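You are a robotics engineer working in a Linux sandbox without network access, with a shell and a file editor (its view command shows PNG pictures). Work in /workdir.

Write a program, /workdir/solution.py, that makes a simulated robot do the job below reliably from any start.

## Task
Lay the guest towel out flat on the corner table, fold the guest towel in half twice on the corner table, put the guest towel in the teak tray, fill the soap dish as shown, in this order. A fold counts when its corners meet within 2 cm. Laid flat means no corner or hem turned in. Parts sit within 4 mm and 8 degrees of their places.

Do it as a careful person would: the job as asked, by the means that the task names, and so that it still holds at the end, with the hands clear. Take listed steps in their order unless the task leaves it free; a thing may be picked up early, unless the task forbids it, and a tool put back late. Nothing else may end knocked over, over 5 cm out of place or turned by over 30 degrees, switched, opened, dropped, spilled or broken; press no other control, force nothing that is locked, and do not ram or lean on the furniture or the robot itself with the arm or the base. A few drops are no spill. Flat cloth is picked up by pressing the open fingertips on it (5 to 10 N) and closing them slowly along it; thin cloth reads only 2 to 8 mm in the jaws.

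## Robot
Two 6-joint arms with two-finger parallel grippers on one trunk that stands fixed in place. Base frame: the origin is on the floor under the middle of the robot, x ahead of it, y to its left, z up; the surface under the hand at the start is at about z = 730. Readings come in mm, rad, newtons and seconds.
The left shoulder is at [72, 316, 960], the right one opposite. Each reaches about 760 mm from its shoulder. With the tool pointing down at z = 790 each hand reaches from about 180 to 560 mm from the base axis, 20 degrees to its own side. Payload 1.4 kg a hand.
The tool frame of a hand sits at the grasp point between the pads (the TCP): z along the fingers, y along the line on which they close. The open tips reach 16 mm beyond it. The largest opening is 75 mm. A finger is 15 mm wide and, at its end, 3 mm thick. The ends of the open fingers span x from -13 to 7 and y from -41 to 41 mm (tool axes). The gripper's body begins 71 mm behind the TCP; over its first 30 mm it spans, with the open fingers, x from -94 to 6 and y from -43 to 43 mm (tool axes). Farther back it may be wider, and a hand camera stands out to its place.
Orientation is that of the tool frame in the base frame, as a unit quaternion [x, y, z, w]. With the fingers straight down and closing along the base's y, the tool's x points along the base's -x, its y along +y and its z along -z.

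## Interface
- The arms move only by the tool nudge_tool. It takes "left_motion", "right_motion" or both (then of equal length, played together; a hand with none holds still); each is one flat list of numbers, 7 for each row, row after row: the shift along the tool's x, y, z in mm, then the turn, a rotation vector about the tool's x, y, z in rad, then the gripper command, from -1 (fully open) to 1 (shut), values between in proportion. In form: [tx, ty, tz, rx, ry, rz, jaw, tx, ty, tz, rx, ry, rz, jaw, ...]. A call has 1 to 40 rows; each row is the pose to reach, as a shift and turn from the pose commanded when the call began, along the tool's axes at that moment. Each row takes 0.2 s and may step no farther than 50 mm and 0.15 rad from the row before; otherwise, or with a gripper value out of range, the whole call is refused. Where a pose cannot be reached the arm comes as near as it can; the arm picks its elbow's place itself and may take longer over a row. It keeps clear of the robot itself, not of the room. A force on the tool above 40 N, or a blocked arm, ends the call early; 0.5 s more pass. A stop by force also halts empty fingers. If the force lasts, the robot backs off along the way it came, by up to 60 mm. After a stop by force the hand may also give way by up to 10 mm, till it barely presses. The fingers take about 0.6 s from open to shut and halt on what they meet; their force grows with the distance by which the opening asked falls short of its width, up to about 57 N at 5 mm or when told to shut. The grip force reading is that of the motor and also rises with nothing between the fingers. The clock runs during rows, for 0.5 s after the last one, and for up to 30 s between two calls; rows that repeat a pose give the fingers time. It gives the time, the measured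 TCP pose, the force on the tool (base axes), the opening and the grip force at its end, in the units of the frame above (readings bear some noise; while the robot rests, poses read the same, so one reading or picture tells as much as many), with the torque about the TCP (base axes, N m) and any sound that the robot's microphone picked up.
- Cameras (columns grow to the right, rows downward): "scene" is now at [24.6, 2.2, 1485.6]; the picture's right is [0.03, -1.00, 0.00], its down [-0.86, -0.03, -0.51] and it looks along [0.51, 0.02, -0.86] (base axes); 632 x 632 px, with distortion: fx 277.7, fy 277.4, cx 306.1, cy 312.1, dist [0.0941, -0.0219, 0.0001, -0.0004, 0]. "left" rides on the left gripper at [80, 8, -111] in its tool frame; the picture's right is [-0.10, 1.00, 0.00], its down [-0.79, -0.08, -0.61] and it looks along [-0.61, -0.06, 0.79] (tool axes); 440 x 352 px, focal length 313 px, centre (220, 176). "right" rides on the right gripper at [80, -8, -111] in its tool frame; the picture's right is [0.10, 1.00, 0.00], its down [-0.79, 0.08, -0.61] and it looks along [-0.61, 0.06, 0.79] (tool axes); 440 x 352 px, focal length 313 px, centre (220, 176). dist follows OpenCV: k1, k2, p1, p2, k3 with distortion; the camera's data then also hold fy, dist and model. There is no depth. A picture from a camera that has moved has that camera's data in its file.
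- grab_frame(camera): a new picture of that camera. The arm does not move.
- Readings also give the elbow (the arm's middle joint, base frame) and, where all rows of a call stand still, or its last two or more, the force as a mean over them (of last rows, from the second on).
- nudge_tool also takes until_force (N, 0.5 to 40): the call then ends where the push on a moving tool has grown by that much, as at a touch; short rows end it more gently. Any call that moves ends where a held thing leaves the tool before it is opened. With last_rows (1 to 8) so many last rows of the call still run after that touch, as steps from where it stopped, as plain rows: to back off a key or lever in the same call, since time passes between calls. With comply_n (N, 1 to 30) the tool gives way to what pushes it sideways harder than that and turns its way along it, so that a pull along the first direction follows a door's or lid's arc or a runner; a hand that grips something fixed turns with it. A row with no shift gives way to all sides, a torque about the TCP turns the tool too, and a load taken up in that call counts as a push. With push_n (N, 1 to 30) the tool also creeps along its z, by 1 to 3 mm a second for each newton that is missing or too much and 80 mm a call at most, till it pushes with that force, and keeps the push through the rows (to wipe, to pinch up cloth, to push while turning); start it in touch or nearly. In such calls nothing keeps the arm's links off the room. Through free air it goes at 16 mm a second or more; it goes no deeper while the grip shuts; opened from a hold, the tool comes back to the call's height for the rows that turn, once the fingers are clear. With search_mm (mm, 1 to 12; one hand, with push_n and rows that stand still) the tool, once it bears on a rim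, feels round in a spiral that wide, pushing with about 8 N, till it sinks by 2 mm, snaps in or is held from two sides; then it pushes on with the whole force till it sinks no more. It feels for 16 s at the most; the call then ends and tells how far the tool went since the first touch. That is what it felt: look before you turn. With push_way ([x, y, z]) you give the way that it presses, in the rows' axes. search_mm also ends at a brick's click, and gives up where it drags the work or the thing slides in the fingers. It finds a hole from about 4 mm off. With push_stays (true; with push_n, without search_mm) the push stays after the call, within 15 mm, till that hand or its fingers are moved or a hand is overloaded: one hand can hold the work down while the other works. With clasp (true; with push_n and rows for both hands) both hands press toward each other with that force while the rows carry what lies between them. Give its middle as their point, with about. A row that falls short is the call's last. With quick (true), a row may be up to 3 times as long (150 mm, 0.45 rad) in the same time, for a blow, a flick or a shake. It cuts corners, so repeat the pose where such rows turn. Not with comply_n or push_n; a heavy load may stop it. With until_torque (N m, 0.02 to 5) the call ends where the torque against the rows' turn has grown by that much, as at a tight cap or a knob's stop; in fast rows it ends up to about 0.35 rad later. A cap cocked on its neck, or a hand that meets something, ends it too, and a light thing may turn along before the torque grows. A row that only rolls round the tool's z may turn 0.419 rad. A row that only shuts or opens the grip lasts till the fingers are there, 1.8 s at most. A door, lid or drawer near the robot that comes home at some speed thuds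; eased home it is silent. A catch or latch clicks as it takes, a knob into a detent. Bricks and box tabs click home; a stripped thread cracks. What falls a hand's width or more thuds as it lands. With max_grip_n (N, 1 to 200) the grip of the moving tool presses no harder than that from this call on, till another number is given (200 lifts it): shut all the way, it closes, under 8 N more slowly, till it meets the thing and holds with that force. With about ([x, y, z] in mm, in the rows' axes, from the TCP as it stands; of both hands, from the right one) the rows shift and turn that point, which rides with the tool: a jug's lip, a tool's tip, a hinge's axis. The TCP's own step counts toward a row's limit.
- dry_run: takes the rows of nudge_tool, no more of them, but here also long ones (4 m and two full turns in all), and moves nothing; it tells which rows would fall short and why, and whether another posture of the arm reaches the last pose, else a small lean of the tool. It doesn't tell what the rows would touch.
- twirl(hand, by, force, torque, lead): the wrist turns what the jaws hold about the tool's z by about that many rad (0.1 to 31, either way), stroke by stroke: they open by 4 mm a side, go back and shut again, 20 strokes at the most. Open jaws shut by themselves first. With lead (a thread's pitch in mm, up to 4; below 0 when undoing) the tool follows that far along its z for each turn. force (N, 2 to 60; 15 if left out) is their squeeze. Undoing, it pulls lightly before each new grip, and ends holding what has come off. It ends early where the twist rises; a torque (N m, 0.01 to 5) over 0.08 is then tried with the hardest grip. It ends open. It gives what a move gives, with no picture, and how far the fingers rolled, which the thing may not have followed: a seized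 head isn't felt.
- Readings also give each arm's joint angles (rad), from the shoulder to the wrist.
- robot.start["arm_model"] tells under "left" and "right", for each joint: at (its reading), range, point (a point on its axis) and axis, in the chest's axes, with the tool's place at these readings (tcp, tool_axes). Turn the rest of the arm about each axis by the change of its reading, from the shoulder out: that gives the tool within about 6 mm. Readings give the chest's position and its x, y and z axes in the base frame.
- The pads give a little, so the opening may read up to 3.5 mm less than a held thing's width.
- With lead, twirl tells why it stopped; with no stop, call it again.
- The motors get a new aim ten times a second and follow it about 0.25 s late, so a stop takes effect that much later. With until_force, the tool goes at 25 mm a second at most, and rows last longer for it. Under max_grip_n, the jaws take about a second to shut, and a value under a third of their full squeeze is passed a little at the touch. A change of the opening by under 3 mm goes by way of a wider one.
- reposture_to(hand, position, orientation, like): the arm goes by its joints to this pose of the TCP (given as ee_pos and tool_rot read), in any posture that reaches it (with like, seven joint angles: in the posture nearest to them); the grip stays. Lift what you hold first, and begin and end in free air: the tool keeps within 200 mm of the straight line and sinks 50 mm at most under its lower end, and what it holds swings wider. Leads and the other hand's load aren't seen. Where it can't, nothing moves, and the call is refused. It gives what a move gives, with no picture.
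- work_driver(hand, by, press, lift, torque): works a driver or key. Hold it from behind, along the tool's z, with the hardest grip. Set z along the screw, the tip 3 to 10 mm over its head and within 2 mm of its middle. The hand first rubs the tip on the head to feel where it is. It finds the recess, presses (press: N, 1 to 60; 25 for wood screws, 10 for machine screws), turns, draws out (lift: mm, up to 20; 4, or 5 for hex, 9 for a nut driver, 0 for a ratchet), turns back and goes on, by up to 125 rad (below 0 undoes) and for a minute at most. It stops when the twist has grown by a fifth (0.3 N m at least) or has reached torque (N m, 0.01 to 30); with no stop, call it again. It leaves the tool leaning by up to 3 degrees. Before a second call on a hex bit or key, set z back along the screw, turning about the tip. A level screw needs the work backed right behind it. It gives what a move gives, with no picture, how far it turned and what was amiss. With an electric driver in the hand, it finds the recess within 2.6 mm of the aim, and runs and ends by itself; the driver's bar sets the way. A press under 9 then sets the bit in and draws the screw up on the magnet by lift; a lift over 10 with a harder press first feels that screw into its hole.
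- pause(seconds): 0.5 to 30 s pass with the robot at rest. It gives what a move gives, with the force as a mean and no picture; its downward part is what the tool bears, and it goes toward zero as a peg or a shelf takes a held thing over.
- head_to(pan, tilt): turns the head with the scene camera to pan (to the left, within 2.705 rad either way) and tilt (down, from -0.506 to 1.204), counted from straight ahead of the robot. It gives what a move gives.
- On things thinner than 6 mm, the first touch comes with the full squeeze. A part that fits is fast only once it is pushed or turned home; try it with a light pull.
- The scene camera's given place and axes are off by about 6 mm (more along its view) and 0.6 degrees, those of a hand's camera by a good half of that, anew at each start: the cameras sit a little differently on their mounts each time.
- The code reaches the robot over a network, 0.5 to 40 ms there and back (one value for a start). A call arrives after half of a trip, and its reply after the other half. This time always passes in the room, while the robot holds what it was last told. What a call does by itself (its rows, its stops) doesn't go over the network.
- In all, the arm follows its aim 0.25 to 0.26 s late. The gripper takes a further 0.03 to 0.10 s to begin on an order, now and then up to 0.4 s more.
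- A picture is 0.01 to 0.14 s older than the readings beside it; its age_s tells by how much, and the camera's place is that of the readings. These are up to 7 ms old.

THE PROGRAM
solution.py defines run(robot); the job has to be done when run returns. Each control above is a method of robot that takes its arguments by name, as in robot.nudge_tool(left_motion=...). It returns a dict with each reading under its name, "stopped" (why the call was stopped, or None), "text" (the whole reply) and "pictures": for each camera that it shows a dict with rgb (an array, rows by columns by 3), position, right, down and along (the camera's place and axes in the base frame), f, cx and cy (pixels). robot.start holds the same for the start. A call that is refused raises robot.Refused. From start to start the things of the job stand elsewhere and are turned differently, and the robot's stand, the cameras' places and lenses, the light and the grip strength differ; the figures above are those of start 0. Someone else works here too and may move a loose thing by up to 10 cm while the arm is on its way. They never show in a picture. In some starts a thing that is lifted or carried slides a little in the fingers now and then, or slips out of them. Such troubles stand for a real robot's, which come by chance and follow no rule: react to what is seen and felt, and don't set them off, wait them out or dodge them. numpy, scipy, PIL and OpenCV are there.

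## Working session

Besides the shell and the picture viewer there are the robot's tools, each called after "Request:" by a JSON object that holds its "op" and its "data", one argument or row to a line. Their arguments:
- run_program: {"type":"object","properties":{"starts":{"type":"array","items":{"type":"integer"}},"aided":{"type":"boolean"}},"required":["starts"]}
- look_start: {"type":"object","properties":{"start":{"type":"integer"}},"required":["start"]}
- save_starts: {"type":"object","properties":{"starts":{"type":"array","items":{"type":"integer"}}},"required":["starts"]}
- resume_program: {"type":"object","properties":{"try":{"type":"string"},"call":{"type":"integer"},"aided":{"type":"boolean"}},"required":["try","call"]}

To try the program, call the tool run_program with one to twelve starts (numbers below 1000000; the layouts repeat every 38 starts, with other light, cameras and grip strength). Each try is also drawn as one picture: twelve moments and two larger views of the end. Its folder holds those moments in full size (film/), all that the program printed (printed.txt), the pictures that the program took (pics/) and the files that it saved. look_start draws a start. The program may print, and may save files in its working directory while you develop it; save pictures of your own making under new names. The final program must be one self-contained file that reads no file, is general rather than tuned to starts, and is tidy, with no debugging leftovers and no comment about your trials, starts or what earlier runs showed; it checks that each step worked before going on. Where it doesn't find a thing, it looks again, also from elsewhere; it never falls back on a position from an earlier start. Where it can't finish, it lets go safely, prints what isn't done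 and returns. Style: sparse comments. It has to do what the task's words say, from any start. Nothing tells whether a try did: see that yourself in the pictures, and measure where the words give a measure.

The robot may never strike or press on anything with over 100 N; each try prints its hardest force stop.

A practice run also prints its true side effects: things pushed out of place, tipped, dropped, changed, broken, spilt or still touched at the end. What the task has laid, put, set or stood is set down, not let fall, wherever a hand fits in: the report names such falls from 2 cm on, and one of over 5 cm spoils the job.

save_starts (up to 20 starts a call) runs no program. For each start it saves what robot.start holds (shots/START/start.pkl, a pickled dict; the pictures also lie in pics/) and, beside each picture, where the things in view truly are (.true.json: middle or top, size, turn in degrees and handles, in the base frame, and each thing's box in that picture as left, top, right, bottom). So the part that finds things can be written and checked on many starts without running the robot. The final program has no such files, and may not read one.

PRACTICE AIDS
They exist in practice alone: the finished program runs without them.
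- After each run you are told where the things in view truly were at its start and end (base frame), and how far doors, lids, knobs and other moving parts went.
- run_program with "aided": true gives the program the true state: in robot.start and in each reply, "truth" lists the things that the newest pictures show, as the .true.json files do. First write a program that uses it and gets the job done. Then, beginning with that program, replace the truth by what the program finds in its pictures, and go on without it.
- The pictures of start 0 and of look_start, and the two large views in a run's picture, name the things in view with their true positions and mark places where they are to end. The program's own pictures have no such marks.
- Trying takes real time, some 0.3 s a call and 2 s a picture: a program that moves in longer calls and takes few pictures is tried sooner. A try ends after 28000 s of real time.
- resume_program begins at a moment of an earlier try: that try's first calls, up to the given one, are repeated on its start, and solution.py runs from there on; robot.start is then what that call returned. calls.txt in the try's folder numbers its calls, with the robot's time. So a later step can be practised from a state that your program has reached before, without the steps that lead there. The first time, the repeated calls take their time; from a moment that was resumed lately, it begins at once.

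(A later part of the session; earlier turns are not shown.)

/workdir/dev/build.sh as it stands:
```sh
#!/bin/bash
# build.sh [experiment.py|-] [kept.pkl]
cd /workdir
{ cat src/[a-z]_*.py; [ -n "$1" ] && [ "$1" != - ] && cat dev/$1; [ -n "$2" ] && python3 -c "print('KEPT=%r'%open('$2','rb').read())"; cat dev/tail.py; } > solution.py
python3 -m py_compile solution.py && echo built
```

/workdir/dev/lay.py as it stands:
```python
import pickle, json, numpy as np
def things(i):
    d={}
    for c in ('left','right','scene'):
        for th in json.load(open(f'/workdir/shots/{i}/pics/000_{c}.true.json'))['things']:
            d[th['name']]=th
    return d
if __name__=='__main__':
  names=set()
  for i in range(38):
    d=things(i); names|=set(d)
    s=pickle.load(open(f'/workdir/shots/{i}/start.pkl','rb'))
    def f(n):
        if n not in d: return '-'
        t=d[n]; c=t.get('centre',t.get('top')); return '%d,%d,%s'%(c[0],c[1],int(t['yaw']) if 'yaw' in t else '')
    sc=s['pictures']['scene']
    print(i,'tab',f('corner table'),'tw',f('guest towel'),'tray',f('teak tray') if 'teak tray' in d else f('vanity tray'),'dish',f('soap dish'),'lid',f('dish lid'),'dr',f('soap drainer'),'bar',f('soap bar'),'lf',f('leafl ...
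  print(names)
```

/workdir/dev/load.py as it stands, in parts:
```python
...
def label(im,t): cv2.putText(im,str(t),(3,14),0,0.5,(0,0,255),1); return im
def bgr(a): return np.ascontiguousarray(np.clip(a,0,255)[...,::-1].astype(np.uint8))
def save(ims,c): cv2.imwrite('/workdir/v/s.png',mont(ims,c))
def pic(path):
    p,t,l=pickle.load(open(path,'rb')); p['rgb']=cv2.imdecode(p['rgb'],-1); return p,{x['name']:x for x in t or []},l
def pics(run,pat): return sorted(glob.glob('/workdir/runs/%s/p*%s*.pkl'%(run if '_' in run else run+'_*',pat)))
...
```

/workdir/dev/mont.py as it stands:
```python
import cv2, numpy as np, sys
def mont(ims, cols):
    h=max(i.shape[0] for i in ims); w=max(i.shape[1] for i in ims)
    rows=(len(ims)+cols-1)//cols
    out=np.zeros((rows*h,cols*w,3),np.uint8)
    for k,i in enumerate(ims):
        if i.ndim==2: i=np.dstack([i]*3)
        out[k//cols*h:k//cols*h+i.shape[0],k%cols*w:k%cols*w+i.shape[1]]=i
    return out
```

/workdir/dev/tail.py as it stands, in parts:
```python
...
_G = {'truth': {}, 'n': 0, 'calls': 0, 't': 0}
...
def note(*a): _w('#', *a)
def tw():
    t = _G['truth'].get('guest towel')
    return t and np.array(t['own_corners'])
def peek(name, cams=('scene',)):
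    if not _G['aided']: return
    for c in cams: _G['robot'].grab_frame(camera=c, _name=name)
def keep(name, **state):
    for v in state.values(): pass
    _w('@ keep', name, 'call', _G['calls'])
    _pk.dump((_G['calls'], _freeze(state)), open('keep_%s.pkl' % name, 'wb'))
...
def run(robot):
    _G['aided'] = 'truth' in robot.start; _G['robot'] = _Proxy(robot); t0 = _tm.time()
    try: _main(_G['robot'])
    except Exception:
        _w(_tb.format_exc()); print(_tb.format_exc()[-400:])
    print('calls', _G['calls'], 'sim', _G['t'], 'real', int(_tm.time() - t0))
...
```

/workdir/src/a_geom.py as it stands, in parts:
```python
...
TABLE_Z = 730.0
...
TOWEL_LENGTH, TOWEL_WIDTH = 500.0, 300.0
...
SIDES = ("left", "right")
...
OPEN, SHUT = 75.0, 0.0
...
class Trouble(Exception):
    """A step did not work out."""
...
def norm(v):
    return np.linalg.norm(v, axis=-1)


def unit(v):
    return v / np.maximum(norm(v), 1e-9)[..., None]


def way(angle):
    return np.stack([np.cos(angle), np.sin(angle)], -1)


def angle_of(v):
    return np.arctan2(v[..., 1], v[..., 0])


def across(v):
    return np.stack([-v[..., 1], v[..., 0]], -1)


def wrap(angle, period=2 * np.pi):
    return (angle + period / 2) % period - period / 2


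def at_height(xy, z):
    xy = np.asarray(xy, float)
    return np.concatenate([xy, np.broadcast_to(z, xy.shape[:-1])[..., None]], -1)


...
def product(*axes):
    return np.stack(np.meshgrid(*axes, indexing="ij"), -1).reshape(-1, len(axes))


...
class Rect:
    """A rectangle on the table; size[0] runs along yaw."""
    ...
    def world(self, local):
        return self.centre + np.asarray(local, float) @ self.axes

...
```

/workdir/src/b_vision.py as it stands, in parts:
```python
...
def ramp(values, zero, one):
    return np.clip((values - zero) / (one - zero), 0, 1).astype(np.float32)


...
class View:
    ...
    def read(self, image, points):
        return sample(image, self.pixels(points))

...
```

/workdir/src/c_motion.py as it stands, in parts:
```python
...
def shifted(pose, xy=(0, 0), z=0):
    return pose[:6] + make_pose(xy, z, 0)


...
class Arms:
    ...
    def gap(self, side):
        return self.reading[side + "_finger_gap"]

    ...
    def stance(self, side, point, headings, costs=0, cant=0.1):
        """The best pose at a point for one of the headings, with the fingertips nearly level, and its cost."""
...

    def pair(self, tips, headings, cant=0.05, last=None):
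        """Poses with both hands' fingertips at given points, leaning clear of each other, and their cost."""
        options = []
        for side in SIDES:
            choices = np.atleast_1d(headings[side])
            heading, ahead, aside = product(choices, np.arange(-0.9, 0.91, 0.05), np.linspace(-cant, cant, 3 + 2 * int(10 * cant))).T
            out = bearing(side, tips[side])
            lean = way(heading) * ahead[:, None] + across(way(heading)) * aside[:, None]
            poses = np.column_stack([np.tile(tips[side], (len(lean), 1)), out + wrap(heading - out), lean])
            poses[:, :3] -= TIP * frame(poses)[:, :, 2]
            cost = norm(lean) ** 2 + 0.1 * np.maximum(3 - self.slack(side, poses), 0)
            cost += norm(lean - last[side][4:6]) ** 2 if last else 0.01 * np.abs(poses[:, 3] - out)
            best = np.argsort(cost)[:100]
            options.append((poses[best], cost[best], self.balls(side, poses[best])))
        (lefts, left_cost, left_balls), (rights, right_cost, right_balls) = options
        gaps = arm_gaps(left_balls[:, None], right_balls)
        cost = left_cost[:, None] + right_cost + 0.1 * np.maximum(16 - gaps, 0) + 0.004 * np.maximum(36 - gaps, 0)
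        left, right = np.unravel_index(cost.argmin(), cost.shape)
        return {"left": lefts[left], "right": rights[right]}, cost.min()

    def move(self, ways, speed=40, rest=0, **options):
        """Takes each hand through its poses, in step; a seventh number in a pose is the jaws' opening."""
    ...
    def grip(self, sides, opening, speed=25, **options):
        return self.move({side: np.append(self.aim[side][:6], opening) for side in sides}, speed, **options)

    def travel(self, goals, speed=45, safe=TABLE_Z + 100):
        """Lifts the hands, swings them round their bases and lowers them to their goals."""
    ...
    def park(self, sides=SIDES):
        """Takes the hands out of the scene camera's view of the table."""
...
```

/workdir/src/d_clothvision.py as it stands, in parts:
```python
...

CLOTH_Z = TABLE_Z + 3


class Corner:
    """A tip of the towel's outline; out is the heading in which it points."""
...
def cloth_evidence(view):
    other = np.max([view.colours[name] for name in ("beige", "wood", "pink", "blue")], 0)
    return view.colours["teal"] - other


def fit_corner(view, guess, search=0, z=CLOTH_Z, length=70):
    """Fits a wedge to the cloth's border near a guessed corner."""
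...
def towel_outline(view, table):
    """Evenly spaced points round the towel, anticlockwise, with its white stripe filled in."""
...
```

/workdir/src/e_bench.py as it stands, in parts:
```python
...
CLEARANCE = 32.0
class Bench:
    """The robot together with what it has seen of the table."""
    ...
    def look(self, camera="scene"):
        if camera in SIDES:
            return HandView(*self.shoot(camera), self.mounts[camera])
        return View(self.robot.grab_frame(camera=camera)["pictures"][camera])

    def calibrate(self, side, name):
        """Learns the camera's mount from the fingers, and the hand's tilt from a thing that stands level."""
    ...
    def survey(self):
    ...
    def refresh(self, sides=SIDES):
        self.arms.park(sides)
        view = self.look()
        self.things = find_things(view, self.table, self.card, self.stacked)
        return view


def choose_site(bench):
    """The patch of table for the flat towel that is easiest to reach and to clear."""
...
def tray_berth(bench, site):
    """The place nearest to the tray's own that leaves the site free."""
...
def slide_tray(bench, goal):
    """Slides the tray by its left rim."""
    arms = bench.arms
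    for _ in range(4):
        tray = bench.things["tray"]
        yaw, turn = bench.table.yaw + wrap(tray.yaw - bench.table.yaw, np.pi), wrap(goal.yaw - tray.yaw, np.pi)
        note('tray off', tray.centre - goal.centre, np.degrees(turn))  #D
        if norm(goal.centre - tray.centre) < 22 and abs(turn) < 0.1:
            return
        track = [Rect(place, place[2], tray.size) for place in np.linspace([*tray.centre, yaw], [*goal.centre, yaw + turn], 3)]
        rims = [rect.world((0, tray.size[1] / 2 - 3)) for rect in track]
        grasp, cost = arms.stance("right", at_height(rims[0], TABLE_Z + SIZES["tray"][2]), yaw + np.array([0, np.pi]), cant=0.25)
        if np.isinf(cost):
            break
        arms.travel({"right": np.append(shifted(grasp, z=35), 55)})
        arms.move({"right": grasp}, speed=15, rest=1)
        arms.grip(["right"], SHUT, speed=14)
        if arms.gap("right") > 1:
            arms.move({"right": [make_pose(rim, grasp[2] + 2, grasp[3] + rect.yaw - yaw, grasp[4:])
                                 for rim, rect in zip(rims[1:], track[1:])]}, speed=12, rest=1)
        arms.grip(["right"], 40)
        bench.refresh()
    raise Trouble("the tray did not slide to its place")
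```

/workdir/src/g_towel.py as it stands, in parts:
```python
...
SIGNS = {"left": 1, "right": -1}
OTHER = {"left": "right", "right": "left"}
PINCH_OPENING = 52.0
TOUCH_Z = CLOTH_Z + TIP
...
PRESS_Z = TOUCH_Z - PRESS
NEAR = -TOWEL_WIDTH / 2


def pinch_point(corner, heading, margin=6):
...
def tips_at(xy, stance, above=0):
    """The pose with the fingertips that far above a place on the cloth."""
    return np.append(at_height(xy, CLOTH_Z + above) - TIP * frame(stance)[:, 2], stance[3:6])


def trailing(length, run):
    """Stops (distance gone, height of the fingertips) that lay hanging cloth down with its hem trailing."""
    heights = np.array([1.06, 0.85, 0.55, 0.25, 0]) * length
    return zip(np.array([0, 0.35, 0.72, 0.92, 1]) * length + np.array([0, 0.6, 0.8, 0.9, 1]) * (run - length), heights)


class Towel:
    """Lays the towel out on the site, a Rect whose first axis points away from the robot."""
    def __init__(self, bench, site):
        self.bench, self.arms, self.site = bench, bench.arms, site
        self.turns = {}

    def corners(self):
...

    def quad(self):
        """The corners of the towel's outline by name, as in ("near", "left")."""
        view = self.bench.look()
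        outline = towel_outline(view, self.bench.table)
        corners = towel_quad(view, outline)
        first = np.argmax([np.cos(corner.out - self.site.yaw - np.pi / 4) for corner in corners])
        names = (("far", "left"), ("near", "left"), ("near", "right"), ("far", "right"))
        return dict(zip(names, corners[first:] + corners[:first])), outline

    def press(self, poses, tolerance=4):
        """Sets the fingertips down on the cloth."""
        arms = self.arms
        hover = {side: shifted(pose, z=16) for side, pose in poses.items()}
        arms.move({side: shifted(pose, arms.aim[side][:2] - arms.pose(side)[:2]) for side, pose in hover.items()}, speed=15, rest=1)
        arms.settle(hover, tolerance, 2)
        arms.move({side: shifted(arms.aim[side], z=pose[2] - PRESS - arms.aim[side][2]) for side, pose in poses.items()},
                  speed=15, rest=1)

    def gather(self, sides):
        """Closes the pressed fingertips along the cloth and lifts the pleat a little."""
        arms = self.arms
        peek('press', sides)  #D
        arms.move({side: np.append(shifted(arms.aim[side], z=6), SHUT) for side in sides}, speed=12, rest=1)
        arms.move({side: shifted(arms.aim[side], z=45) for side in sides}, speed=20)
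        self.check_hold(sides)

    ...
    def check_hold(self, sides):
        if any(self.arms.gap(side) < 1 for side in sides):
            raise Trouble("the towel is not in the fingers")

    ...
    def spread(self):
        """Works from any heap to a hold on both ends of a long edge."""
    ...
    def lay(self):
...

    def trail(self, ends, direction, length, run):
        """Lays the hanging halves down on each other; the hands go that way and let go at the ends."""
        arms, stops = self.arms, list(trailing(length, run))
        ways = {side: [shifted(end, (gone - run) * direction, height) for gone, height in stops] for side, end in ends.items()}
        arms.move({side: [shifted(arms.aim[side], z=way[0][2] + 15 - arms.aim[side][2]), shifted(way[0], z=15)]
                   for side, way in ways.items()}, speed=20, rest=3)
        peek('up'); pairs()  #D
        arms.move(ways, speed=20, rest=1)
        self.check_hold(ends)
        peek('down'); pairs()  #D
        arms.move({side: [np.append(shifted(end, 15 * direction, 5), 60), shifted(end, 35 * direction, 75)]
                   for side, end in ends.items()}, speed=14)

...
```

View /workdir/v/s.png

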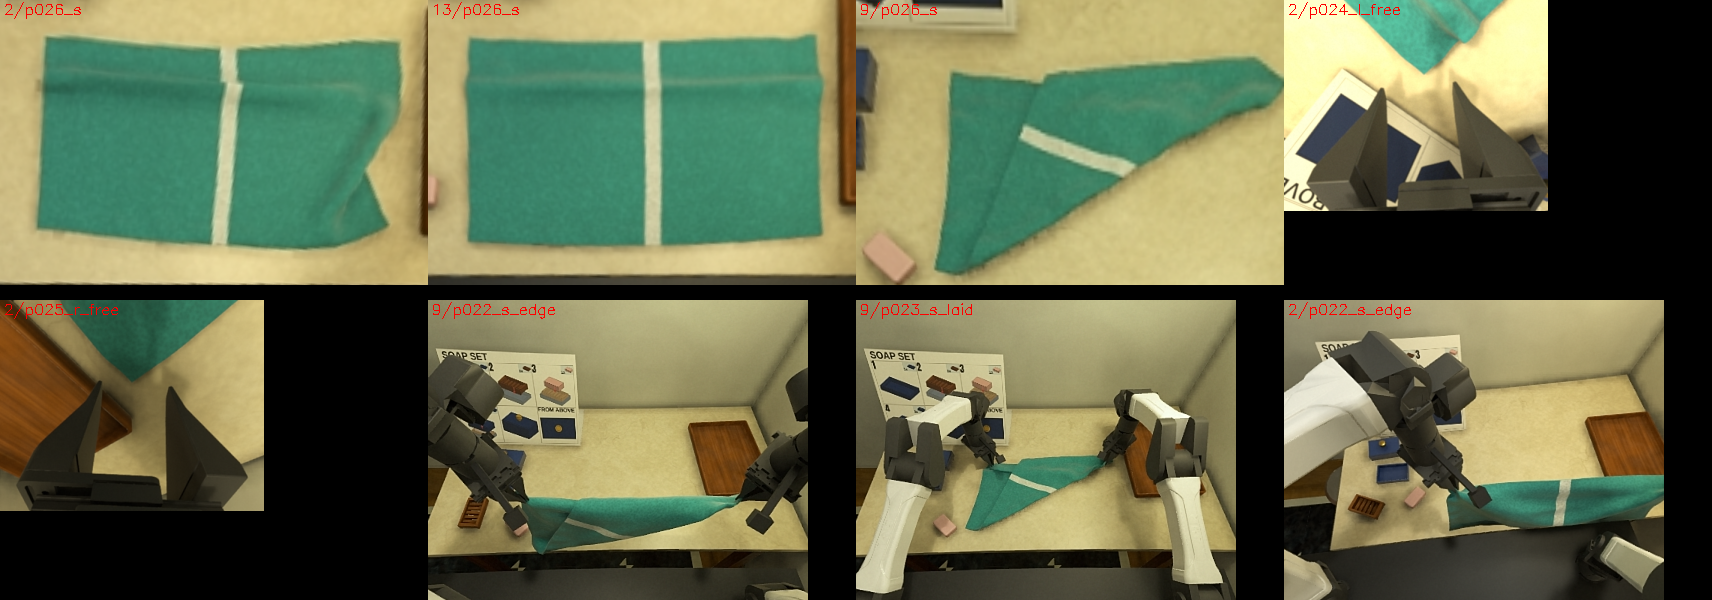

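```bash
cd /workdir; cp src/g_towel.py dev/old_g_towel.py; python3 - <<'E'
s=open('src/c_motion.py').read()
s=s.replace("def pair(self, tips, headings, cant=0.05, last=None)","def pair(self, tips, headings, cant=0.0, last=None)").replace("3 + 2 * int(10 * cant)","1 + 2 * int(10 * cant)")
open('src/c_motion.py','w').write(s)
s=open('src/d_clothvision.py').read()
s+='''def bounding_rect(outline, yaw):
    """The smallest Rect round an outline, turned as nearly as possible to that yaw."""
    centre, _, degrees = cv2.minAreaRect(np.float32(outline))
    rect = Rect(centre, yaw + wrap(np.radians(degrees) - yaw, np.pi / 2), (0, 0))
    return Rect(centre, rect.yaw, np.ptp(rect.local(outline), axis=0))


def fit_stripe(view, point, heading, length):
    """The point on the middle of the white stripe beside a given one, and how well the stripe shows."""
    white = (1 - view.colours["teal"]) * ramp(view.light, -1.5, -1)
    along, aside = product(np.linspace(0, length, 20), [-18, -15, -9, -4, 4, 9, 15, 18]).T

    def score(lines):
        lines = np.asarray(lines)[..., None, :]
        ahead = way(heading + lines[..., 1])
        points = point + ahead * along[:, None] + across(ahead) * (aside + lines[..., 0])[..., None]
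        return 2 * (view.read(white, at_height(points, CLOTH_Z)) * np.sign(STRIPE / 2 - np.abs(aside))).mean(-1)

    trials = product(np.arange(-35, 35.1, 0.5), np.arange(-6, 7) * 0.025)
    values = score(trials)
    return point + across(way(heading)) * trials[values > values.max() - 0.03, 0].mean(), values.max()


def fit_edge(view, point, inward, z):
    """The point on the cloth's border that lies in line with a given one."""
    depth, aside = product([-7, -3, 3, 7], [-45, -38, -31, 31, 38, 45]).T
    shifts = np.arange(-25, 26.0)
    points = point + way(inward) * (depth + shifts[:, None])[..., None] + across(way(inward)) * aside[:, None]
    values = (view.read(cloth_evidence(view) * view.clear, at_height(points, z)) * np.sign(depth)).mean(1)
    return point + way(inward) * shifts[values > values.max() - 0.03].mean()


'''
s=s.replace("CLOTH_Z = TABLE_Z + 3\n","CLOTH_Z = TABLE_Z + 3\nLAYER = 5.0\nSTRIPE = 25.0\n")
open('src/d_clothvision.py','w').write(s)
s=open('src/g_towel.py').read()
a=s.index('    def quad(self)'); b=s.index('    def press(self')
s=s[:a]+'''    def outline(self):
        """Looks at the towel, and gives the Rect round it and the widest gap between the two."""
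        self.arms.park()
        self.view = self.bench.look()
        outline = towel_outline(self.view, self.bench.table)
        box = bounding_rect(outline, self.site.yaw)
        dent = norm(box.outline(20)[:, None] - outline).min(1).max()
        note('outline', box.centre, np.degrees(box.yaw), box.size, 'dent', dent)  #D
        return box, dent

    def corner_of(self, box, row, side):
        local = np.array([row, SIGNS[side]])
        return fit_corner(self.view, Corner(box.world(local * box.size / 2), box.yaw + angle_of(local)), 24)

'''+s[b:]
a=s.index('    def trail(self')
s=s[:a]+'''    def smooth(self, box, row):
        """Strokes the far (row 1) or near (row -1) corners outward."""
        arms, stances = self.arms, {}
        corners = {side: self.corner_of(box, row, side) for side in SIDES}
        outward = {side: np.array([[row], [SIGNS[side]]]) * box.axes for side in SIDES}
        slack = np.clip(TOWEL_WIDTH - box.size[0], 0, 40)
        pull = np.array([slack + 12 if row > 0 else 3, 22])
        for side, corner in corners.items():
            end = corner.tip + (pull - [18, 32]) @ outward[side]
            stances[side], _ = arms.stance(side, at_height(end, PRESS_Z), corner.out + np.arange(-6, 6) * np.pi / 6, cant=0.6)
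        arms.travel({side: np.append(tips_at(corners[side].tip - [18, 32] @ outward[side], stances[side], 28), PINCH_OPENING)
                     for side in SIDES})
        tips = {side: fit_corner(self.bench.look(side), corners[side], 27).tip for side in SIDES}
        arms.grip(SIDES, 4)
        self.press({side: tips_at(tips[side] - [18, 32] @ outward[side], stances[side], 5) for side in SIDES})
        arms.move({side: shifted(arms.aim[side], pull @ outward[side]) for side in SIDES}, speed=8, rest=1)
        peek('smooth', SIDES)  #D
        arms.move({side: shifted(arms.aim[side], z=60) for side in SIDES}, speed=15)

    def flatten(self):
        """Smooths the towel if it lies open, and tells whether it then lies flat."""
        for row in (1, -1, 1, None):
            box, dent = self.outline()
            short = (self.site.size - box.size).max()
            if short < 12 and dent < 13:
                return True
            if short > 70 or dent > 70 or not row:
                return False
            self.smooth(box, row)

    def lay_flat(self):
        for _ in range(4):
            try:
                self.spread()
                self.lay()
            except Trouble as trouble:
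                note(trouble)  #D
                self.arms.move({side: shifted(self.arms.aim[side], z=TOUCH_Z + 30 - self.arms.aim[side][2]) for side in SIDES if self.arms.aim[side][6] < 1})
                self.arms.grip(SIDES, OPEN)
            if self.flatten():
                return
        raise Trouble("the towel does not lie flat")

    def follow(self, ends, stops, **options):
        """Carries the crease, held at its ends, through (shift, height) stops."""
        poses = [self.arms.aim]
        for shift, height in stops:
            tips = {side: at_height(ends[side] + shift, CLOTH_Z + 2 + height) for side in SIDES}
            pair, cost = self.arms.pair(tips, {side: poses[-1][side][3] for side in SIDES}, 0.7, poses[-1])
            if cost > 1: note('pair cost', cost, shift, height)  #D
            poses.append(pair)
        self.arms.move({side: [pair[side] for pair in poses[1:]] for side in SIDES}, **options)
        self.check_hold(SIDES)

    def crease_poses(self, ends, depth):
        heading = angle_of(ends["left"] - ends["right"])
        return self.arms.pair({side: at_height(end, CLOTH_Z - depth) for side, end in ends.items()},
                              {side: [heading, heading + np.pi] for side in SIDES})

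    def hover(self, poses, opening):
        """Brings the hands in sideways, so that neither has to pass the other's wrist."""
        self.arms.travel({side: np.append(shifted(pose, (0, SIGNS[side] * 70), 32), opening) for side, pose in poses.items()})
        self.arms.move({side: shifted(pose, (0, SIGNS[side] * 6), 32) for side, pose in poses.items()}, speed=25, rest=1)

    def let_go(self, ends, direction):
        arms = self.arms
        apart = {side: unit(ends[side] - ends[OTHER[side]]) for side in SIDES}
        arms.move({side: [np.append(shifted(arms.aim[side], 15 * direction, 5), 60),
                          shifted(arms.aim[side], 35 * direction + 10 * apart[side], 75)] for side in SIDES}, speed=14)
        arms.move({side: shifted(arms.aim[side], (0, SIGNS[side] * 70)) for side in SIDES})

    def take_middle(self):
        """Pinches both ends of the line along the stripe that halves the flat towel."""
        box, _ = self.outline()
        middle = np.mean([self.corner_of(box, row, side).tip for row in (1, -1) for side in SIDES], 0)
        stripe, _ = fit_stripe(self.view, middle - 100 * box.axes[0], box.yaw, 200)
        beside = STRIPE / 2 * np.sign((middle - stripe) @ box.axes[1]) * box.axes[1]
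        note('beside', (middle - stripe) @ box.axes[1])  #D
        options = [{side: middle + row * SIGNS[side] * (TOWEL_WIDTH / 2 - INSET) * box.axes[0] for side in SIDES} for row in (1, -1)]
        ends = min(options, key=lambda option: self.crease_poses(option, 0)[1])
        poses, cost = self.crease_poses(ends, 0)
        self.hover(poses, 56)
        for side in SIDES:
            view, inward = self.bench.look(side), angle_of(middle - ends[side])
            stripe, fit = fit_stripe(view, ends[side] - beside, inward, 70)
            end = fit_edge(view, stripe + beside - INSET * way(inward), inward, CLOTH_Z) + INSET * way(inward)
            note('end', side, ends[side], end - ends[side], fit, cost)  #D
            ends[side] = end
        self.press(self.crease_poses(ends, 0)[0], 1.5)
        self.gather(SIDES)
        return ends

    def take_half(self):
        """Pinches both ends of the line that halves the folded towel."""
        box, _ = self.outline()
        near, far = ({side: self.corner_of(box, row, side) for side in SIDES} for row in (-1, 1))
        ends = {side: (near[side].tip + far[side].tip) / 2 - INSET * SIGNS[side] * box.axes[1] for side in SIDES}
        poses, cost = self.crease_poses(ends, 4)
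        self.hover({side: shifted(pose, -75 * box.axes[0], 5) for side, pose in poses.items()}, OPEN)
        for side in SIDES:
            seen = fit_corner(self.bench.look(side), near[side], 27, z=CLOTH_Z + LAYER / 2)
            note('end', side, ends[side], seen.tip - near[side].tip, seen.fit, cost)  #D
            ends[side] += seen.tip - near[side].tip
        self.press(self.crease_poses(ends, 4)[0], 1.5)
        self.gather(SIDES)
        return ends


'''
s=s.replace("NEAR = -TOWEL_WIDTH / 2\n","NEAR = -TOWEL_WIDTH / 2\nINSET = 25.0\n").replace("        self.turns = {}\n","        self.turns, self.view = {}, None\n")
open('src/g_towel.py','w').write(s)
E
cat > dev/x20.py <<'E'
def pp(t):
    peek(t); K=tw(); f=lambda i,j:str((K[i]-K[j]).astype(int).tolist()).replace(' ',''); d=lambda i,j:int(norm((K[i]-K[j])[:2]))
    print(t,f(1,0),f(2,3),*([f(3,0),f(2,1),'=',max(d(1,0),d(2,3),d(3,0),d(2,1))] if d(3,0)<200 else []))
def taut(E,k): return {s:E[s]+k*unit(E[s]-E[OTHER[s]]) for s in E}
def lay1(w,E,runs=(230,300)):
    E=taut(E,4); m=(E['left']+E['right'])/2; d=w.site.axes[1]*(1 if m[1]<-30 else -1)
    w.follow(E,[((0,0),120),((0,0),250)],speed=20,rest=3); pp('up'); keep('up1',w=w,E=E)
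    for k,run in enumerate(runs):
        if k: w.follow(E,[(d*150,130),(d*60,230)],speed=25)
        w.follow(E,[(d*(230-run),250)],speed=20,rest=2)
        w.follow(E,[(d*(230-run+g),z) for g,z in trailing(225,run)],speed=20,rest=1); pp('down%d'%run)
    w.let_go(E,d); w.arms.park(); pp('half'); keep('half',w=w)
def lay2(w,E,runs=(120,200)):
    E=taut(E,3); d=-w.site.axes[0]
    w.follow(E,[((0,0),160)],speed=20,rest=3); pp('up'); keep('up2',w=w,E=E)
    for run in runs:
        w.follow(E,[((90-run)*d,160)],speed=20,rest=2)
        w.follow(E,[((90-run+g)*d,z+8) for g,z in trailing(125,run)],speed=15,rest=1); pp('down%d'%run)
    w.let_go(E,d); w.arms.park(); pp('q'); keep('q',w=w)
def experiment(robot):
    b=Bench(robot); b.survey(); a=b.arms
    b.calibrate('left','dish'); b.calibrate('right','tray'); b.refresh()
    site=choose_site(b); home=b.things['tray']
    if site.gap(home)<CLEARANCE: slide_tray(b,tray_berth(b,site))
    w=Towel(b,site); w.home=home; keep('heap',w=w); w.lay_flat(); keep('flat',w=w); print('flat',_G['t'],_G['truth']['guest towel']['lies_open'])
    E=w.take_middle(); peek('held',SIDES); lay1(w,E)
    E=w.take_half(); peek('held',SIDES); print([a.gap(s) for s in SIDES]); lay2(w,E)
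E
sed -i 's/< 22 and abs(turn) < 0.1:/< 22 and abs(turn) < 0.17:/' src/e_bench.py; dev/build.sh x20.py
```

```text
built
```

Request:
{"op": "run_program", "data": {
  "starts": [8,13,15,25,26,33],
  "aided": true
}}

```text
start 8: the program ran to its end; ended at 530 s after 286 calls; force stops 0; side effects: guest towel is still touched; picture: runs/049_start8/film.png
truly, at the start (base frame, mm): guest towel middle [443.0, -82.0, 753.0], its own corners [[467.0, 21.0, 733.0], [402.0, -131.0, 733.0], [434.0, -253.0, 733.0], [521.0, 29.0, 733.0]], 24% lying open; vanity tray top [532.0, -402.0, 736.0], turned -103.0 degrees; soap drainer middle [394.0, 239.0, 741.0], turned -80.0 degrees; soap bar middle [297.0, 307.0, 740.0], turned 40.0 degrees; dish lid middle [578.0, 267.0, 756.0], turned -87.0 degrees; soap dish middle [482.0, 270.0, 738.0], turned -90.0 degrees; teak tray middle [532.0, -402.0, 744.0], turned -103.0 degrees
truly, at the end (base frame, mm): guest towel middle [477.0, -185.0, 756.0], its own corners [[581.0, -145.0, 732.0], [624.0, -195.0, 733.0], [360.0, -261.0, 733.0], [320.0, -212.0, 735.0]], 21% lying open; corner table top [545.0, -120.0, 730.0], turned -90.0 degrees; dish lid middle [578.0, 267.0, 756.0], turned -87.0 degrees; teak tray middle [540.0, -530.0, 744.0], turned -88.0 degrees; soap dish middle [482.0, 270.0, 738.0], turned -90.0 degrees
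flat 424.7 1.0
up [-2,-430,0] [0,-439,0]
down230 [41,33,0] [45,-31,-1]
down300 [37,-31,38] [38,-18,-14]
half [21,-64,0] [38,-45,-1]
'held',SIDES); print([a.gap(s) for s in SIDES]); lay2(w,E)
  File "solution.py", line 1213, in take_half
    self.gather(SIDES)
    ~~~~~~~~~~~^^^^^^^
  File "solution.py", line 1013, in gather
    self.check_hold(sides)
    ~~~~~~~~~~~~~~~^^^^^^^
  File "solution.py", line 1030, in check_hold
    raise Trouble("the towel is not in the fingers")
<run_path>.Trouble: the towel is not in the fingers

calls 286 sim 530.1 real 2063

start 13: the program ran to its end; ended at 523 s after 308 calls; force stops 0; side effects: none; picture: runs/049_start13/film.png
truly, at the start (base frame, mm): guest towel middle [441.0, 12.0, 753.0], its own corners [[465.0, 114.0, 733.0], [400.0, -37.0, 733.0], [431.0, -154.0, 733.0], [520.0, 121.0, 733.0]], 24% lying open; vanity tray top [449.0, -269.0, 736.0], turned -94.0 degrees; soap drainer middle [296.0, 470.0, 741.0], turned 155.0 degrees; soap bar middle [311.0, 271.0, 740.0], turned -95.0 degrees; dish lid middle [533.0, 403.0, 756.0], turned -94.0 degrees; teak tray middle [449.0, -269.0, 744.0], turned -94.0 degrees; soap dish middle [432.0, 370.0, 738.0], turned -90.0 degrees
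truly, at the end (base frame, mm): guest towel middle [428.0, -2.0, 739.0], its own corners [[273.0, 234.0, 733.0], [448.0, -62.0, 732.0], [515.0, -288.0, 734.0], [534.0, 189.0, 739.0]], 53% lying open; corner table top [495.0, -20.0, 730.0], turned -90.0 degrees; vanity tray top [449.0, -436.0, 736.0], turned -90.0 degrees; soap drainer middle [296.0, 470.0, 741.0], turned 155.0 degrees; soap bar middle [311.0, 271.0, 740.0], turned -95.0 degrees; dish lid middle [533.0, 403.0, 756.0], turned -94.0 degrees
  File "solution.py", line 1241, in experiment
    w=Towel(b,site); w.home=home; keep('heap',w=w); w.lay_flat(); keep('flat',w=w); print('flat',_G['t'],_G['truth']['guest towel']['lies_open'])
                                                    ~~~~~~~~~~^^
  File "solution.py", line 1150, in lay_flat
    raise Trouble("the towel does not lie flat")
<run_path>.Trouble: the towel does not lie flat

calls 308 sim 522.7 real 2112

start 15: the program ran to its end; ended at 278 s after 158 calls; force stops 0; side effects: none; picture: runs/049_start15/film.png
truly, at the start (base frame, mm): guest towel middle [481.0, -40.0, 753.0], its own corners [[535.0, 52.0, 733.0], [429.0, -76.0, 733.0], [417.0, -204.0, 733.0], [583.0, 45.0, 733.0]], 24% lying open; vanity tray top [473.0, -321.0, 736.0], turned -78.0 degrees; soap drainer middle [310.0, 277.0, 741.0], turned -69.0 degrees; soap bar middle [464.0, 425.0, 740.0], turned 11.0 degrees; dish lid middle [576.0, 357.0, 756.0], turned -92.0 degrees; teak tray middle [473.0, -321.0, 744.0], turned -78.0 degrees; soap dish middle [482.0, 320.0, 738.0], turned -90.0 degrees
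truly, at the end (base frame, mm): guest towel middle [427.0, -101.0, 741.0], its own corners [[432.0, 149.0, 734.0], [449.0, -317.0, 733.0], [466.0, -338.0, 747.0], [473.0, 128.0, 733.0]], 45% lying open; corner table top [545.0, -70.0, 730.0], turned -90.0 degrees; vanity tray top [477.0, -495.0, 736.0], turned -87.0 degrees; soap drainer middle [310.0, 277.0, 741.0], turned -69.0 degrees; soap bar middle [464.0, 425.0, 740.0], turned 11.0 degrees; dish lid middle [576.0, 357.0, 756.0], turned -92.0 degrees
flat 184.5 1.0
up [37,-452,6] [34,-443,-2]
down230 [29,-438,6] [24,-414,-2]
down300 [30,-423,6] [23,-388,-2]
half [30,-423,6] [23,-388,-2]
[6.5, 8.3]
up [-33,-454,-4] [9,-440,18] [6,-28,-22] [48,-14,0] = 455
down120 [7,-457,-1] [0,-437,7] [26,-43,10] [19,-23,18] = 457
down200 [19,-464,-1] [-8,-462,13] [43,-23,-1] [16,-21,13] = 464
q [17,-466,-1] [-7,-466,14] [41,-21,-1] [17,-21,14] = 466
calls 158 sim 278.2 real 927

start 25: the program ran to its end; ended at 306 s after 163 calls; force stops 0; side effects: none; picture: runs/049_start25/film.png
truly, at the start (base frame, mm): guest towel middle [436.0, 102.0, 753.0], its own corners [[485.0, 196.0, 733.0], [386.0, 62.0, 733.0], [380.0, -64.0, 733.0], [536.0, 188.0, 733.0]], 23% lying open; corner table top [495.0, 30.0, 730.0], turned -90.0 degrees; soap drainer middle [321.0, 520.0, 741.0], turned 65.0 degrees; soap bar middle [294.0, 379.0, 740.0], turned 132.0 degrees; dish lid middle [526.0, 464.0, 756.0], turned -100.0 degrees; soap dish middle [432.0, 420.0, 738.0], turned -90.0 degrees
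truly, at the end (base frame, mm): guest towel middle [394.0, -4.0, 754.0], its own corners [[450.0, 58.0, 733.0], [470.0, 35.0, 733.0], [486.0, 10.0, 742.0], [489.0, 33.0, 739.0]], 17% lying open; vanity tray top [451.0, -406.0, 736.0], turned -89.0 degrees; soap drainer middle [321.0, 520.0, 741.0], turned 65.0 degrees; soap bar middle [294.0, 379.0, 740.0], turned 132.0 degrees; dish lid middle [526.0, 464.0, 756.0], turned -100.0 degrees
flat 179.8 0.99
up [-10,-277,10] [-11,-263,0]
down230 [-7,-121,3] [1,-63,-1]
down300 [-10,-11,-2] [-10,-2,-2]
half [-9,-8,-6] [-10,-5,-3]
[10.7, 11.6]
up [7,-20,-30] [-1,-14,-4] [53,-9,-6] [45,-3,20] = 53
down120 [5,-20,0] [-2,-17,-3] [56,-8,3] [49,-5,0] = 56
down200 [22,-20,0] [-2,-24,3] [40,-22,6] [16,-26,9] = 45
q [20,-23,0] [-3,-23,3] [39,-25,6] [16,-25,9] = 46
calls 163 sim 306.4 real 1195

start 26: the program ran to its end; ended at 313 s after 153 calls; force stops 0; side effects: none; picture: runs/049_start26/film.png
truly, at the start (base frame, mm): guest towel middle [448.0, -8.0, 753.0], its own corners [[506.0, 82.0, 733.0], [394.0, -41.0, 733.0], [376.0, -168.0, 733.0], [554.0, 72.0, 733.0]], 24% lying open; soap drainer middle [305.0, 369.0, 741.0], turned 118.0 degrees; soap bar middle [314.0, 250.0, 740.0], turned 73.0 degrees; dish lid middle [528.0, 359.0, 756.0], turned -96.0 degrees; soap dish middle [432.0, 320.0, 738.0], turned -90.0 degrees
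truly, at the end (base frame, mm): guest towel middle [396.0, -142.0, 754.0], its own corners [[408.0, -77.0, 740.0], [399.0, -219.0, 733.0], [417.0, -177.0, 733.0], [480.0, -124.0, 733.0]], 21% lying open; corner table top [495.0, -70.0, 730.0], turned -90.0 degrees; vanity tray top [471.0, -494.0, 736.0], turned -90.0 degrees; soap drainer middle [305.0, 369.0, 741.0], turned 118.0 degrees; soap bar middle [314.0, 250.0, 740.0], turned 73.0 degrees; dish lid middle [528.0, 359.0, 756.0], turned -96.0 degrees
flat 161.0 1.0
up [15,-445,5] [14,-449,0]
down230 [45,-76,3] [43,-15,0]
down300 [36,8,-27] [33,-8,5]
half [34,5,-1] [27,-7,0]
[12.2, 9.4]
up [13,-90,8] [27,-37,-15] [21,-23,-51] [35,30,-74] = 90
down120 [-2,-99,0] [7,-61,0] [56,-29,0] [65,9,0] = 99
down200 [-7,-117,-2] [-58,-49,0] [56,-35,-2] [5,33,0] = 117
q [-9,-142,-7] [-63,-53,0] [72,-47,-7] [18,42,0] = 142
calls 153 sim 313.0 real 1275

start 33: the program ran to its end; ended at 371 s after 200 calls; force stops 0; side effects: none; picture: runs/049_start33/film.png
truly, at the start (base frame, mm): guest towel middle [430.0, -55.0, 753.0], its own corners [[436.0, 49.0, 733.0], [398.0, -111.0, 733.0], [451.0, -224.0, 733.0], [490.0, 64.0, 733.0]], 25% lying open; vanity tray top [466.0, -383.0, 736.0], turned -89.0 degrees; soap drainer middle [380.0, 316.0, 741.0], turned -121.0 degrees; soap bar middle [317.0, 165.0, 740.0], turned -20.0 degrees; dish lid middle [585.0, 303.0, 756.0], turned -83.0 degrees; soap dish middle [482.0, 270.0, 738.0], turned -90.0 degrees; teak tray middle [466.0, -383.0, 744.0], turned -89.0 degrees
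truly, at the end (base frame, mm): guest towel middle [447.0, -135.0, 740.0], its own corners [[236.0, 12.0, 733.0], [500.0, -144.0, 733.0], [578.0, -393.0, 737.0], [437.0, 65.0, 733.0]], 50% lying open; corner table top [545.0, -120.0, 730.0], turned -90.0 degrees; vanity tray top [471.0, -540.0, 736.0], turned -84.0 degrees; soap drainer middle [380.0, 316.0, 741.0], turned -121.0 degrees; soap bar middle [317.0, 165.0, 740.0], turned -20.0 degrees; dish lid middle [585.0, 303.0, 756.0], turned -83.0 degrees
  File "solution.py", line 1241, in experiment
    w=Towel(b,site); w.home=home; keep('heap',w=w); w.lay_flat(); keep('flat',w=w); print('flat',_G['t'],_G['truth']['guest towel']['lies_open'])
                                                    ~~~~~~~~~~^^
  File "solution.py", line 1150, in lay_flat
    raise Trouble("the towel does not lie flat")
<run_path>.Trouble: the towel does not lie flat

calls 200 sim 370.8 real 1376
```

```bash
cd /workdir; sed -i 's/print(_tb.format_exc()\[-400:\])/print(_tb.format_exc().split("\\n")[-2][-90:])/' dev/tail.py; cat > dev/lg.sh <<'E'
#!/bin/bash
# lg.sh run from-pattern count
grep -m1 -A$3 -- "$2" /workdir/runs/$1*/log.txt | sed -E 's/\.[0-9]+([] ])/\1/g; s/\.([] ])/\1/g; s/ +/ /g; s/\[ /[/g; s/hand out of reach, approached as far as the arm can//g; s/the arm would//g' | cut -c1-${4:-210}
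E
chmod +x dev/lg.sh; dev/lg.sh 049_start15 "keep flat" 26; echo; dev/lg.sh 049_start25 "keep flat" 60 | grep -v "pic p..._[lr]"
```

```text
@ keep flat call 103
104 pic p037_s [[281,138,733],[306,-360,739],[599,-343,733],[578,152,735]] 1 739.0
# outline [432 -100] 2 [297 495] dent 10.73
# beside 10.0
105 t194 l n36 [311 -37 782] [-177 12 2] F [-1 1 1] g 56 r n36 [556 -167 781 ] [2 16 0] F [-1 0 0] g 56.4
106 t195 l n5 [309 -99 782] [-177 6 -3] F [-2 6 1] g 56 r n5 [556 -101 782] [3 16 1] F [-7 -3 1] g 56.4
107 pic p038_l
# end left [310 -105] [-18 -33] 0 0.12
108 pic p039_r
# end right [559 -94] [5 -0] 0 0.12
109 t197 l n5 [292 -138 768 ] [-171 3 -4] F [0 4 1] g 56 r n5 [559 -96 766] [9 16 2] F [2 1 0] g 56.4
110 t198 l n1 [291 -138 765] [-171 3 -4] F [-1 1 0] g 56 r n1 [560 -95 763] [9 16 2] F [-5 -2 0] g 56.4
111 t199 l n4 [294 -144 759] [-171 3 -5] F [-2 3 8] g 56 r n4 [564 -95 749 ] [9 17 2] F [-10 -3 5] g 56.4
112 pic p040_l_press
113 pic p041_r_press
114 t202 l n6 [298 -150 760] [-171 4 -6] F [0 -1 6] g 3 r n6 [566 -92 750] [9 17 3] F [8 4 2] g 3.9
115 t202 l n3 [296 -144 761] [-171 4 -4] F [2 -2 1] g 3 r n3 [556 -96 763] [9 15 2] F [8 3 -1] g 3 !! None ['left : row 2 (row 2:  meet the other arm; short by 9 mm and 0 rad)']
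116 pic p042_l_held
117 pic p043_r_held
118 t204 l n25 [292 -139 767] [-171 3 -4] F [1 -2 -2] g 3 r n25 [558 -94 780] [10 16 3] F [7 2 -1] g 3 !! None ['left : row 2 (row 2:  meet the other arm; short by 7 mm and 0 rad)']
119 pic p044_s_up [[278,106,733],[315,-346,739],[609,-312,733],[575,131,735]] 0 780.0
@ keep up1 call 119
120 t206 l n19 [290 -138 801] [-171 3 -4] F [0 0 0] g 3 r n19 [558 -95 814] [9 18 4] F [2 2 -1] g 3 !! None ['left : row 4 (row 4:  meet the other arm; short by 4 mm and 0 rad)']
121 t207 l n40 [290 -136 802] [-171 3 -4] F [0 0 -1] g 3 r n40 [559 -95 825] [9 19 5] F [5 3 0] g 3 !! None ['left : row 1 (row 1:  meet the other arm; short by 6 mm and 0 rad)']
122 pic p045_s_down230 [[284,107,733],[313,-331,739],[605,-297,733],[581,117,735]] 0 826.0
123 t208 l n28 [291 -135 806] [-170 3 -4] F [4 -7 -1] g 3 r n28 [558 -88 830 ] [10 20 5] F [9 3 -1] g 3 !! None ['left : row 1 (row 1:  meet the other arm; short by 8 mm and 0 rad)']
124 t209 l n18 [290 -136 810] [-171 3 -4] F [3 -9 -1] g 3 r n18 [558 -89 836] [10 19 5] F [2 1 -1] g 3 !! None ['left : row 1 (row 1:  meet the other arm; short by 5 mm and 0 rad)']

@ keep flat call 101
102 pic p037_s [[289,254,733],[284,-243,743],[578,-247,733],[577,249,733]] 0 743.0
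# outline [441 0] -0 [302 503] dent 11.41
# beside 12.06
103 t185 l n19 [317 72 782] [-1 17 2] F [-1 1 1] g 55 r n19 [563 -70 783] [-1 28 -1] F [-3 -2 0] g 56.3
# gap 15.68
104 t188 l n10 [316 9 781] [-1 18 1] F [-1 2 0] g 55 r n10 [563 -6 782] [-1 28 -1] F [-1 -2 -1] g 56.3
# end left [319 3] [-11 -9] 1 0.41
# end right [569 -0] [-11 5] 0 0.41
# gap 11.84
107 t194 l n27 [303 -7 763] [-177 17 2] F [1 -1 -1] g 55 r n27 [549 4 762] [3 28 1] F [0 -1 0] g 56.3
108 t195 l n1 [304 -6 764] [-177 18 2] F [1 -3 -4] g 55 r n1 [551 5 765] [3 28 1] F [-4 -3 1] g 56.3
109 t195 l n1 [303 -6 764] [-177 18 2] F [1 -1 -1] g 55 r n1 [551 6 763] [3 28 1] F [1 1 1] g 56.3
110 t197 l n4 [318 -19 759] [-176 22 1] F [-3 2 12] g 55 r n4 [558 10 749] [3 30 2] F [-1 -1 5] g 56.3
113 t199 l n6 [320 -21 760] [-176 22 0] F [0 -1 8] g 3 r n6 [560 11 750] [2 30 2] F [4 4 2] g 4.2
114 t200 l n3 [306 -6 782] [-177 18 3] F [1 -1 -3] g 3 r n3 [549 5 776] [3 28 0] F [9 6 -1] g 4.2
117 t203 l n19 [304 -10 895] [-177 15 7] F [2 0 -2] g 3 r n19 [548 0 897] [3 28 9] F [-8 -4 -3] g 4 !! None ['left : row 7 (row 7:  meet the other arm; short by 11 mm and 0 rad)']
118 pic p044_s_up [[292,137,733],[282,-140,743],[575,-141,733],[586,122,733]] 0 895.0
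@ keep up1 call 118
119 t205 l n11 [304 -10 958] [-177 15 8] F [1 0 -1] g 3 r n11 [548 -0 962] [3 33 15] F [4 4 2] g 4 !! None ['left : row 5 (row 5:  meet the other arm; short by 6 mm and 0 rad)']
120 t206 l n29 [305 -11 960] [-177 15 8] F [2 -1 0] g 3 r n29 [548 0 967] [4 33 16] F [-7 -3 -4] g 4 !! None ['left : row 1 (row 1:  meet the other arm; short by 7 mm and 0 rad)']
121 pic p045_s_down230 [[294,57,733],[287,-64,736],[582,-48,733],[581,15,734]] 0 967.0
122 t208 l n26 [305 -29 954] [-177 15 7] F [2 -1 0] g 3 r n26 [549 -29 952] [3 29 14] F [-6 -2 -2] g 4 !! None ['left : row 3 (row 3:  meet the other arm; short by 15 mm and 0 rad)']
123 t210 l n8 [303 56 999] [-177 20 14] F [2 -1 0] g 3 r n8 [550 66 995] [4 34 30] F [-3 -2 -2] g 4.2
124 t213 l n24 [303 -19 957] [-177 15 10] F [1 4 -2] g 3 r n24 [552 -13 954] [4 27 21] F [-7 -1 -2] g 4 !! None ['left : row 6 (row 6:  meet the other arm; short by 6 mm and 0 rad)']
125 pic p046_s_down300 [[290,64,735],[280,53,733],[575,42,733],[585,44,735]] 0 952.0
126 t214 l n11 [295 -23 956] [-177 13 11] F [-1 2 0] g 35 r n11 [562 -23 959] [4 30 21] F [3 2 -1] g 36 !! None ['left : row 3 (row 3:  meet the other arm; short by 4 mm and 0 rad)']
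127 t216 l n4 [294 44 955] [-177 12 14] F [1 -5 1] g 59 r n4 [563 -95 959] [3 29 21] F [10 3 1] g 60.4
128 t223 l n35 [331 486 1207] [34 69 52] F [0 -1 0] g 59 r n35 [388 -300 1212] [0 85 -1] F [0 2 0] g 60.4
129 t224 reposture_to l n0 [331 486 1208] [34 69 52] F [0 0 0] g 59.7
130 t225 reposture_to r n0 [389 -299 1211 ] [0 85 0] F [2 -1 3] g 60.4
131 pic p047_s_half [[295,58,739],[286,50,733],[581,51,733],[591,56,736]] 0 771.0
@ keep half call 131
132 pic p048_s [[295,58,739],[286,50,733],[581,51,733],[591,56,736]] 0 771.0
# outline [459 0] 1 [325 125] dent 25.98
133 t231 l n24 [381 109 782 ] [-81 7 -26] F [-1 1 2] g 72 r n24 [392 -110 783] [-82 -3 16] F [-3 -1 2] g 74.3
# gap 21.82
134 t233 l n8 [379 46 781] [-82 7 -26] F [-1 0 1] g 72 r n8 [390 -44 783] [-82 -3 17] F [-1 0 0] g 74.3
# end left [455 34] [-9 -4] 0 0.45
# end right [465 -32] [-29 -7] 0 0.45
# gap 4.89
137 t239 l n26 [439 32 761] [78 -2 -21] F [2 0 -1] g 72 r n26 [442 -42 763] [80 4 23] F [3 0 1] g 74.3
# gap 13.55
138 t240 l n3 [439 33 761] [79 -2 -20] F [-1 -1 0] g 72 r n3 [445 -46 763] [80 5 22] F [0 -2 1] g 74.3
# gap 4.95
139 t241 l n3 [439 32 760 ] [80 -2 -20] F [-12 3 5] g 72 r n3 [444 -46 762] [81 5 22] F [7 0 2] g 74.3
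# gap 4.95
140 t244 l n9 [445 22 752] [78 -1 -24] F [-10 3 10] g 72 r n9 [446 -46 758] [80 5 23] F [5 -2 11] g 74.5
# gap 7.67
143 t249 l n22 [451 16 761] [76 0 -26] F [4 -2 0] g 38 r n22 [451 -43 764] [79 5 24] F [-4 -3 3] g 34 !! stopped in row 11 (right hand): the held thing left the tool; the commanded pose is now the measured one 
# gap 10.84
```

```bash
cd /workdir; dev/lg.sh 049_start26 "keep flat" 22 150 | grep -v "pic p..._[lr]"; dev/lg.sh 049_start8 "keep flat" 22 150 | grep -v "pic p..._[lr]"; python3 - <<'E'
exec(open('/workdir/dev/load.py').read())
ims=[]
for r in (25,26,8):
    F=pics('049_start%d'%r,''); k=[i for i,f in enumerate(F) if 'held' in f][0]
    for f in F[k-2:k+2]: ims.append(label(bgr(pic(f)[0]['rgb'][10:230,70:370]),f.split('start')[1][:-4]))
save(ims,4)
E
```

```text
@ keep flat call 90
91 pic p032_s [[278,146,733],[269,-346,738],[564,-351,733],[566,143,733]] 1 739.0
# outline [423 -101] -0 [297 494 ] dent 11.19
# beside 12.21
92 t167 l n21 [300 -28 782] [-1 8 -2] F [-4 4 2] g 55 r n21 [548 -172 785] [-1 14 -2] F [6 2 0] g 56.1
# gap 29.35
93 t169 l n8 [300 -92 782] [-1 8 -2] F [-2 2 0] g 55 r n8 [546 -107 782] [-1 14 -2] F [-11 -5 1] g 56.1
# end left [301 -98 ] [-10 -22] 0 0.13
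# end right [551 -101] [-9 -4 ] 0 0.13
# gap 12.07
96 t170 l n27 [300 -94 781] [-13 8 -2] F [0 0 1] g 55 r n27 [547 -107 782] [-1 14 -2] F [-1 -1 0] g 56 !! None ['left : row 3 (row 3:  meet the other 
# gap 18.72
97 t171 l n6 [298 -99 776] [-14 6 -2] F [-4 7 1] g 55 r n6 [546 -108 778] [0 14 -2] F [0 0 0] g 56 !! None ['right : row 2 (row 2:  meet the other arm
# gap 17.6
98 t172 l n6 [294 -104 773] [-16 6 -2] F [-3 6 1] g 55 r n6 [546 -108 778] [0 14 -2] F [-1 0 0] g 56 !! None ['right : row 2 (row 2:  meet the other a
# gap 15.95
99 t175 l n13 [294 -106 754] [-16 6 -2] F [-1 3 9] g 55 r n13 [548 -107 747 ] [0 14 -2] F [-3 -2 4] g 56.1
# gap 15.95
102 t181 l n16 [295 -112 755] [-16 6 -4] F [-2 2 5] g 4 r n16 [549 -105 747] [0 14 -1] F [-2 -1 2] g 3.7
@ keep flat call 241
242 pic p084_s [[594,99,735],[582,-397,733],[288,-391,733],[298,106,733]] 1 738.0
# outline [448 -141] 0 [303 505] dent 9.44
# beside 8.21
243 t431 l n22 [324 -70 785] [0 11 1] F [-2 2 1] g 56 r n22 [575 -211 786 ] [0 14 1] F [-2 -1 0] g 55.7
# gap 27.0
244 t433 l n8 [325 -117 781] [0 11 1] F [2 -1 0] g 56 r n8 [576 -168 781] [0 14 1] F [2 0 0] g 55 !! stopped in row 6 (left hand): the arm was blocked
# end left [326 -142] [-12 -4] 0 0.09
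# end right [576 -142] [-6 1] 0 0.09
# gap 24.93
247 t434 l n28 [326 -117 782] [-7 11 1] F [-1 5 0] g 56 r n28 [576 -173 780 ] [-1 13 1] F [2 -1 0] g 55 !! None ['left : row 2 (row 2:  meet the other
248 t435 l n3 [320 -121 769] [-10 7 1] F [1 -2 -1] g 56 r n3 [577 -180 773] [-1 14 1] F [-3 0 0] g 55 !! stopped in row 3 (left hand): the arm was blo
249 t436 l n3 [313 -137 766 ] [-14 3 -2] F [-5 9 0] g 56 r n3 [567 -172 762] [0 13 1] F [-8 -3 2] g 55 !! None ['the left forearm leant on something, 
250 t438 l n6 [315 -139 752] [-14 4 -3] F [0 1 5] g 56 r n6 [571 -166 752 ] [1 14 2] F [-1 -1 6] g 55.7
253 t440 l n6 [317 -142 753] [-14 4 -3] F [0 2 3] g 5 r n6 [572 -163 752] [1 15 2] F [10 1 4] g 4.4
# gap 25.52
254 t442 l n7 [315 -137 765] [-14 3 -2] F [6 -10 -2] g 5 r n7 [566 -165 768] [2 13 2] F [3 1 -1] g 4 !! None ['left : row 5 (row 5:  meet the other arTraceback (most recent call last):
  File "<stdin>", line 1, in <module>
  File "<string>", line 3, in <module>
ModuleNotFoundError: No module named 'mont'
```

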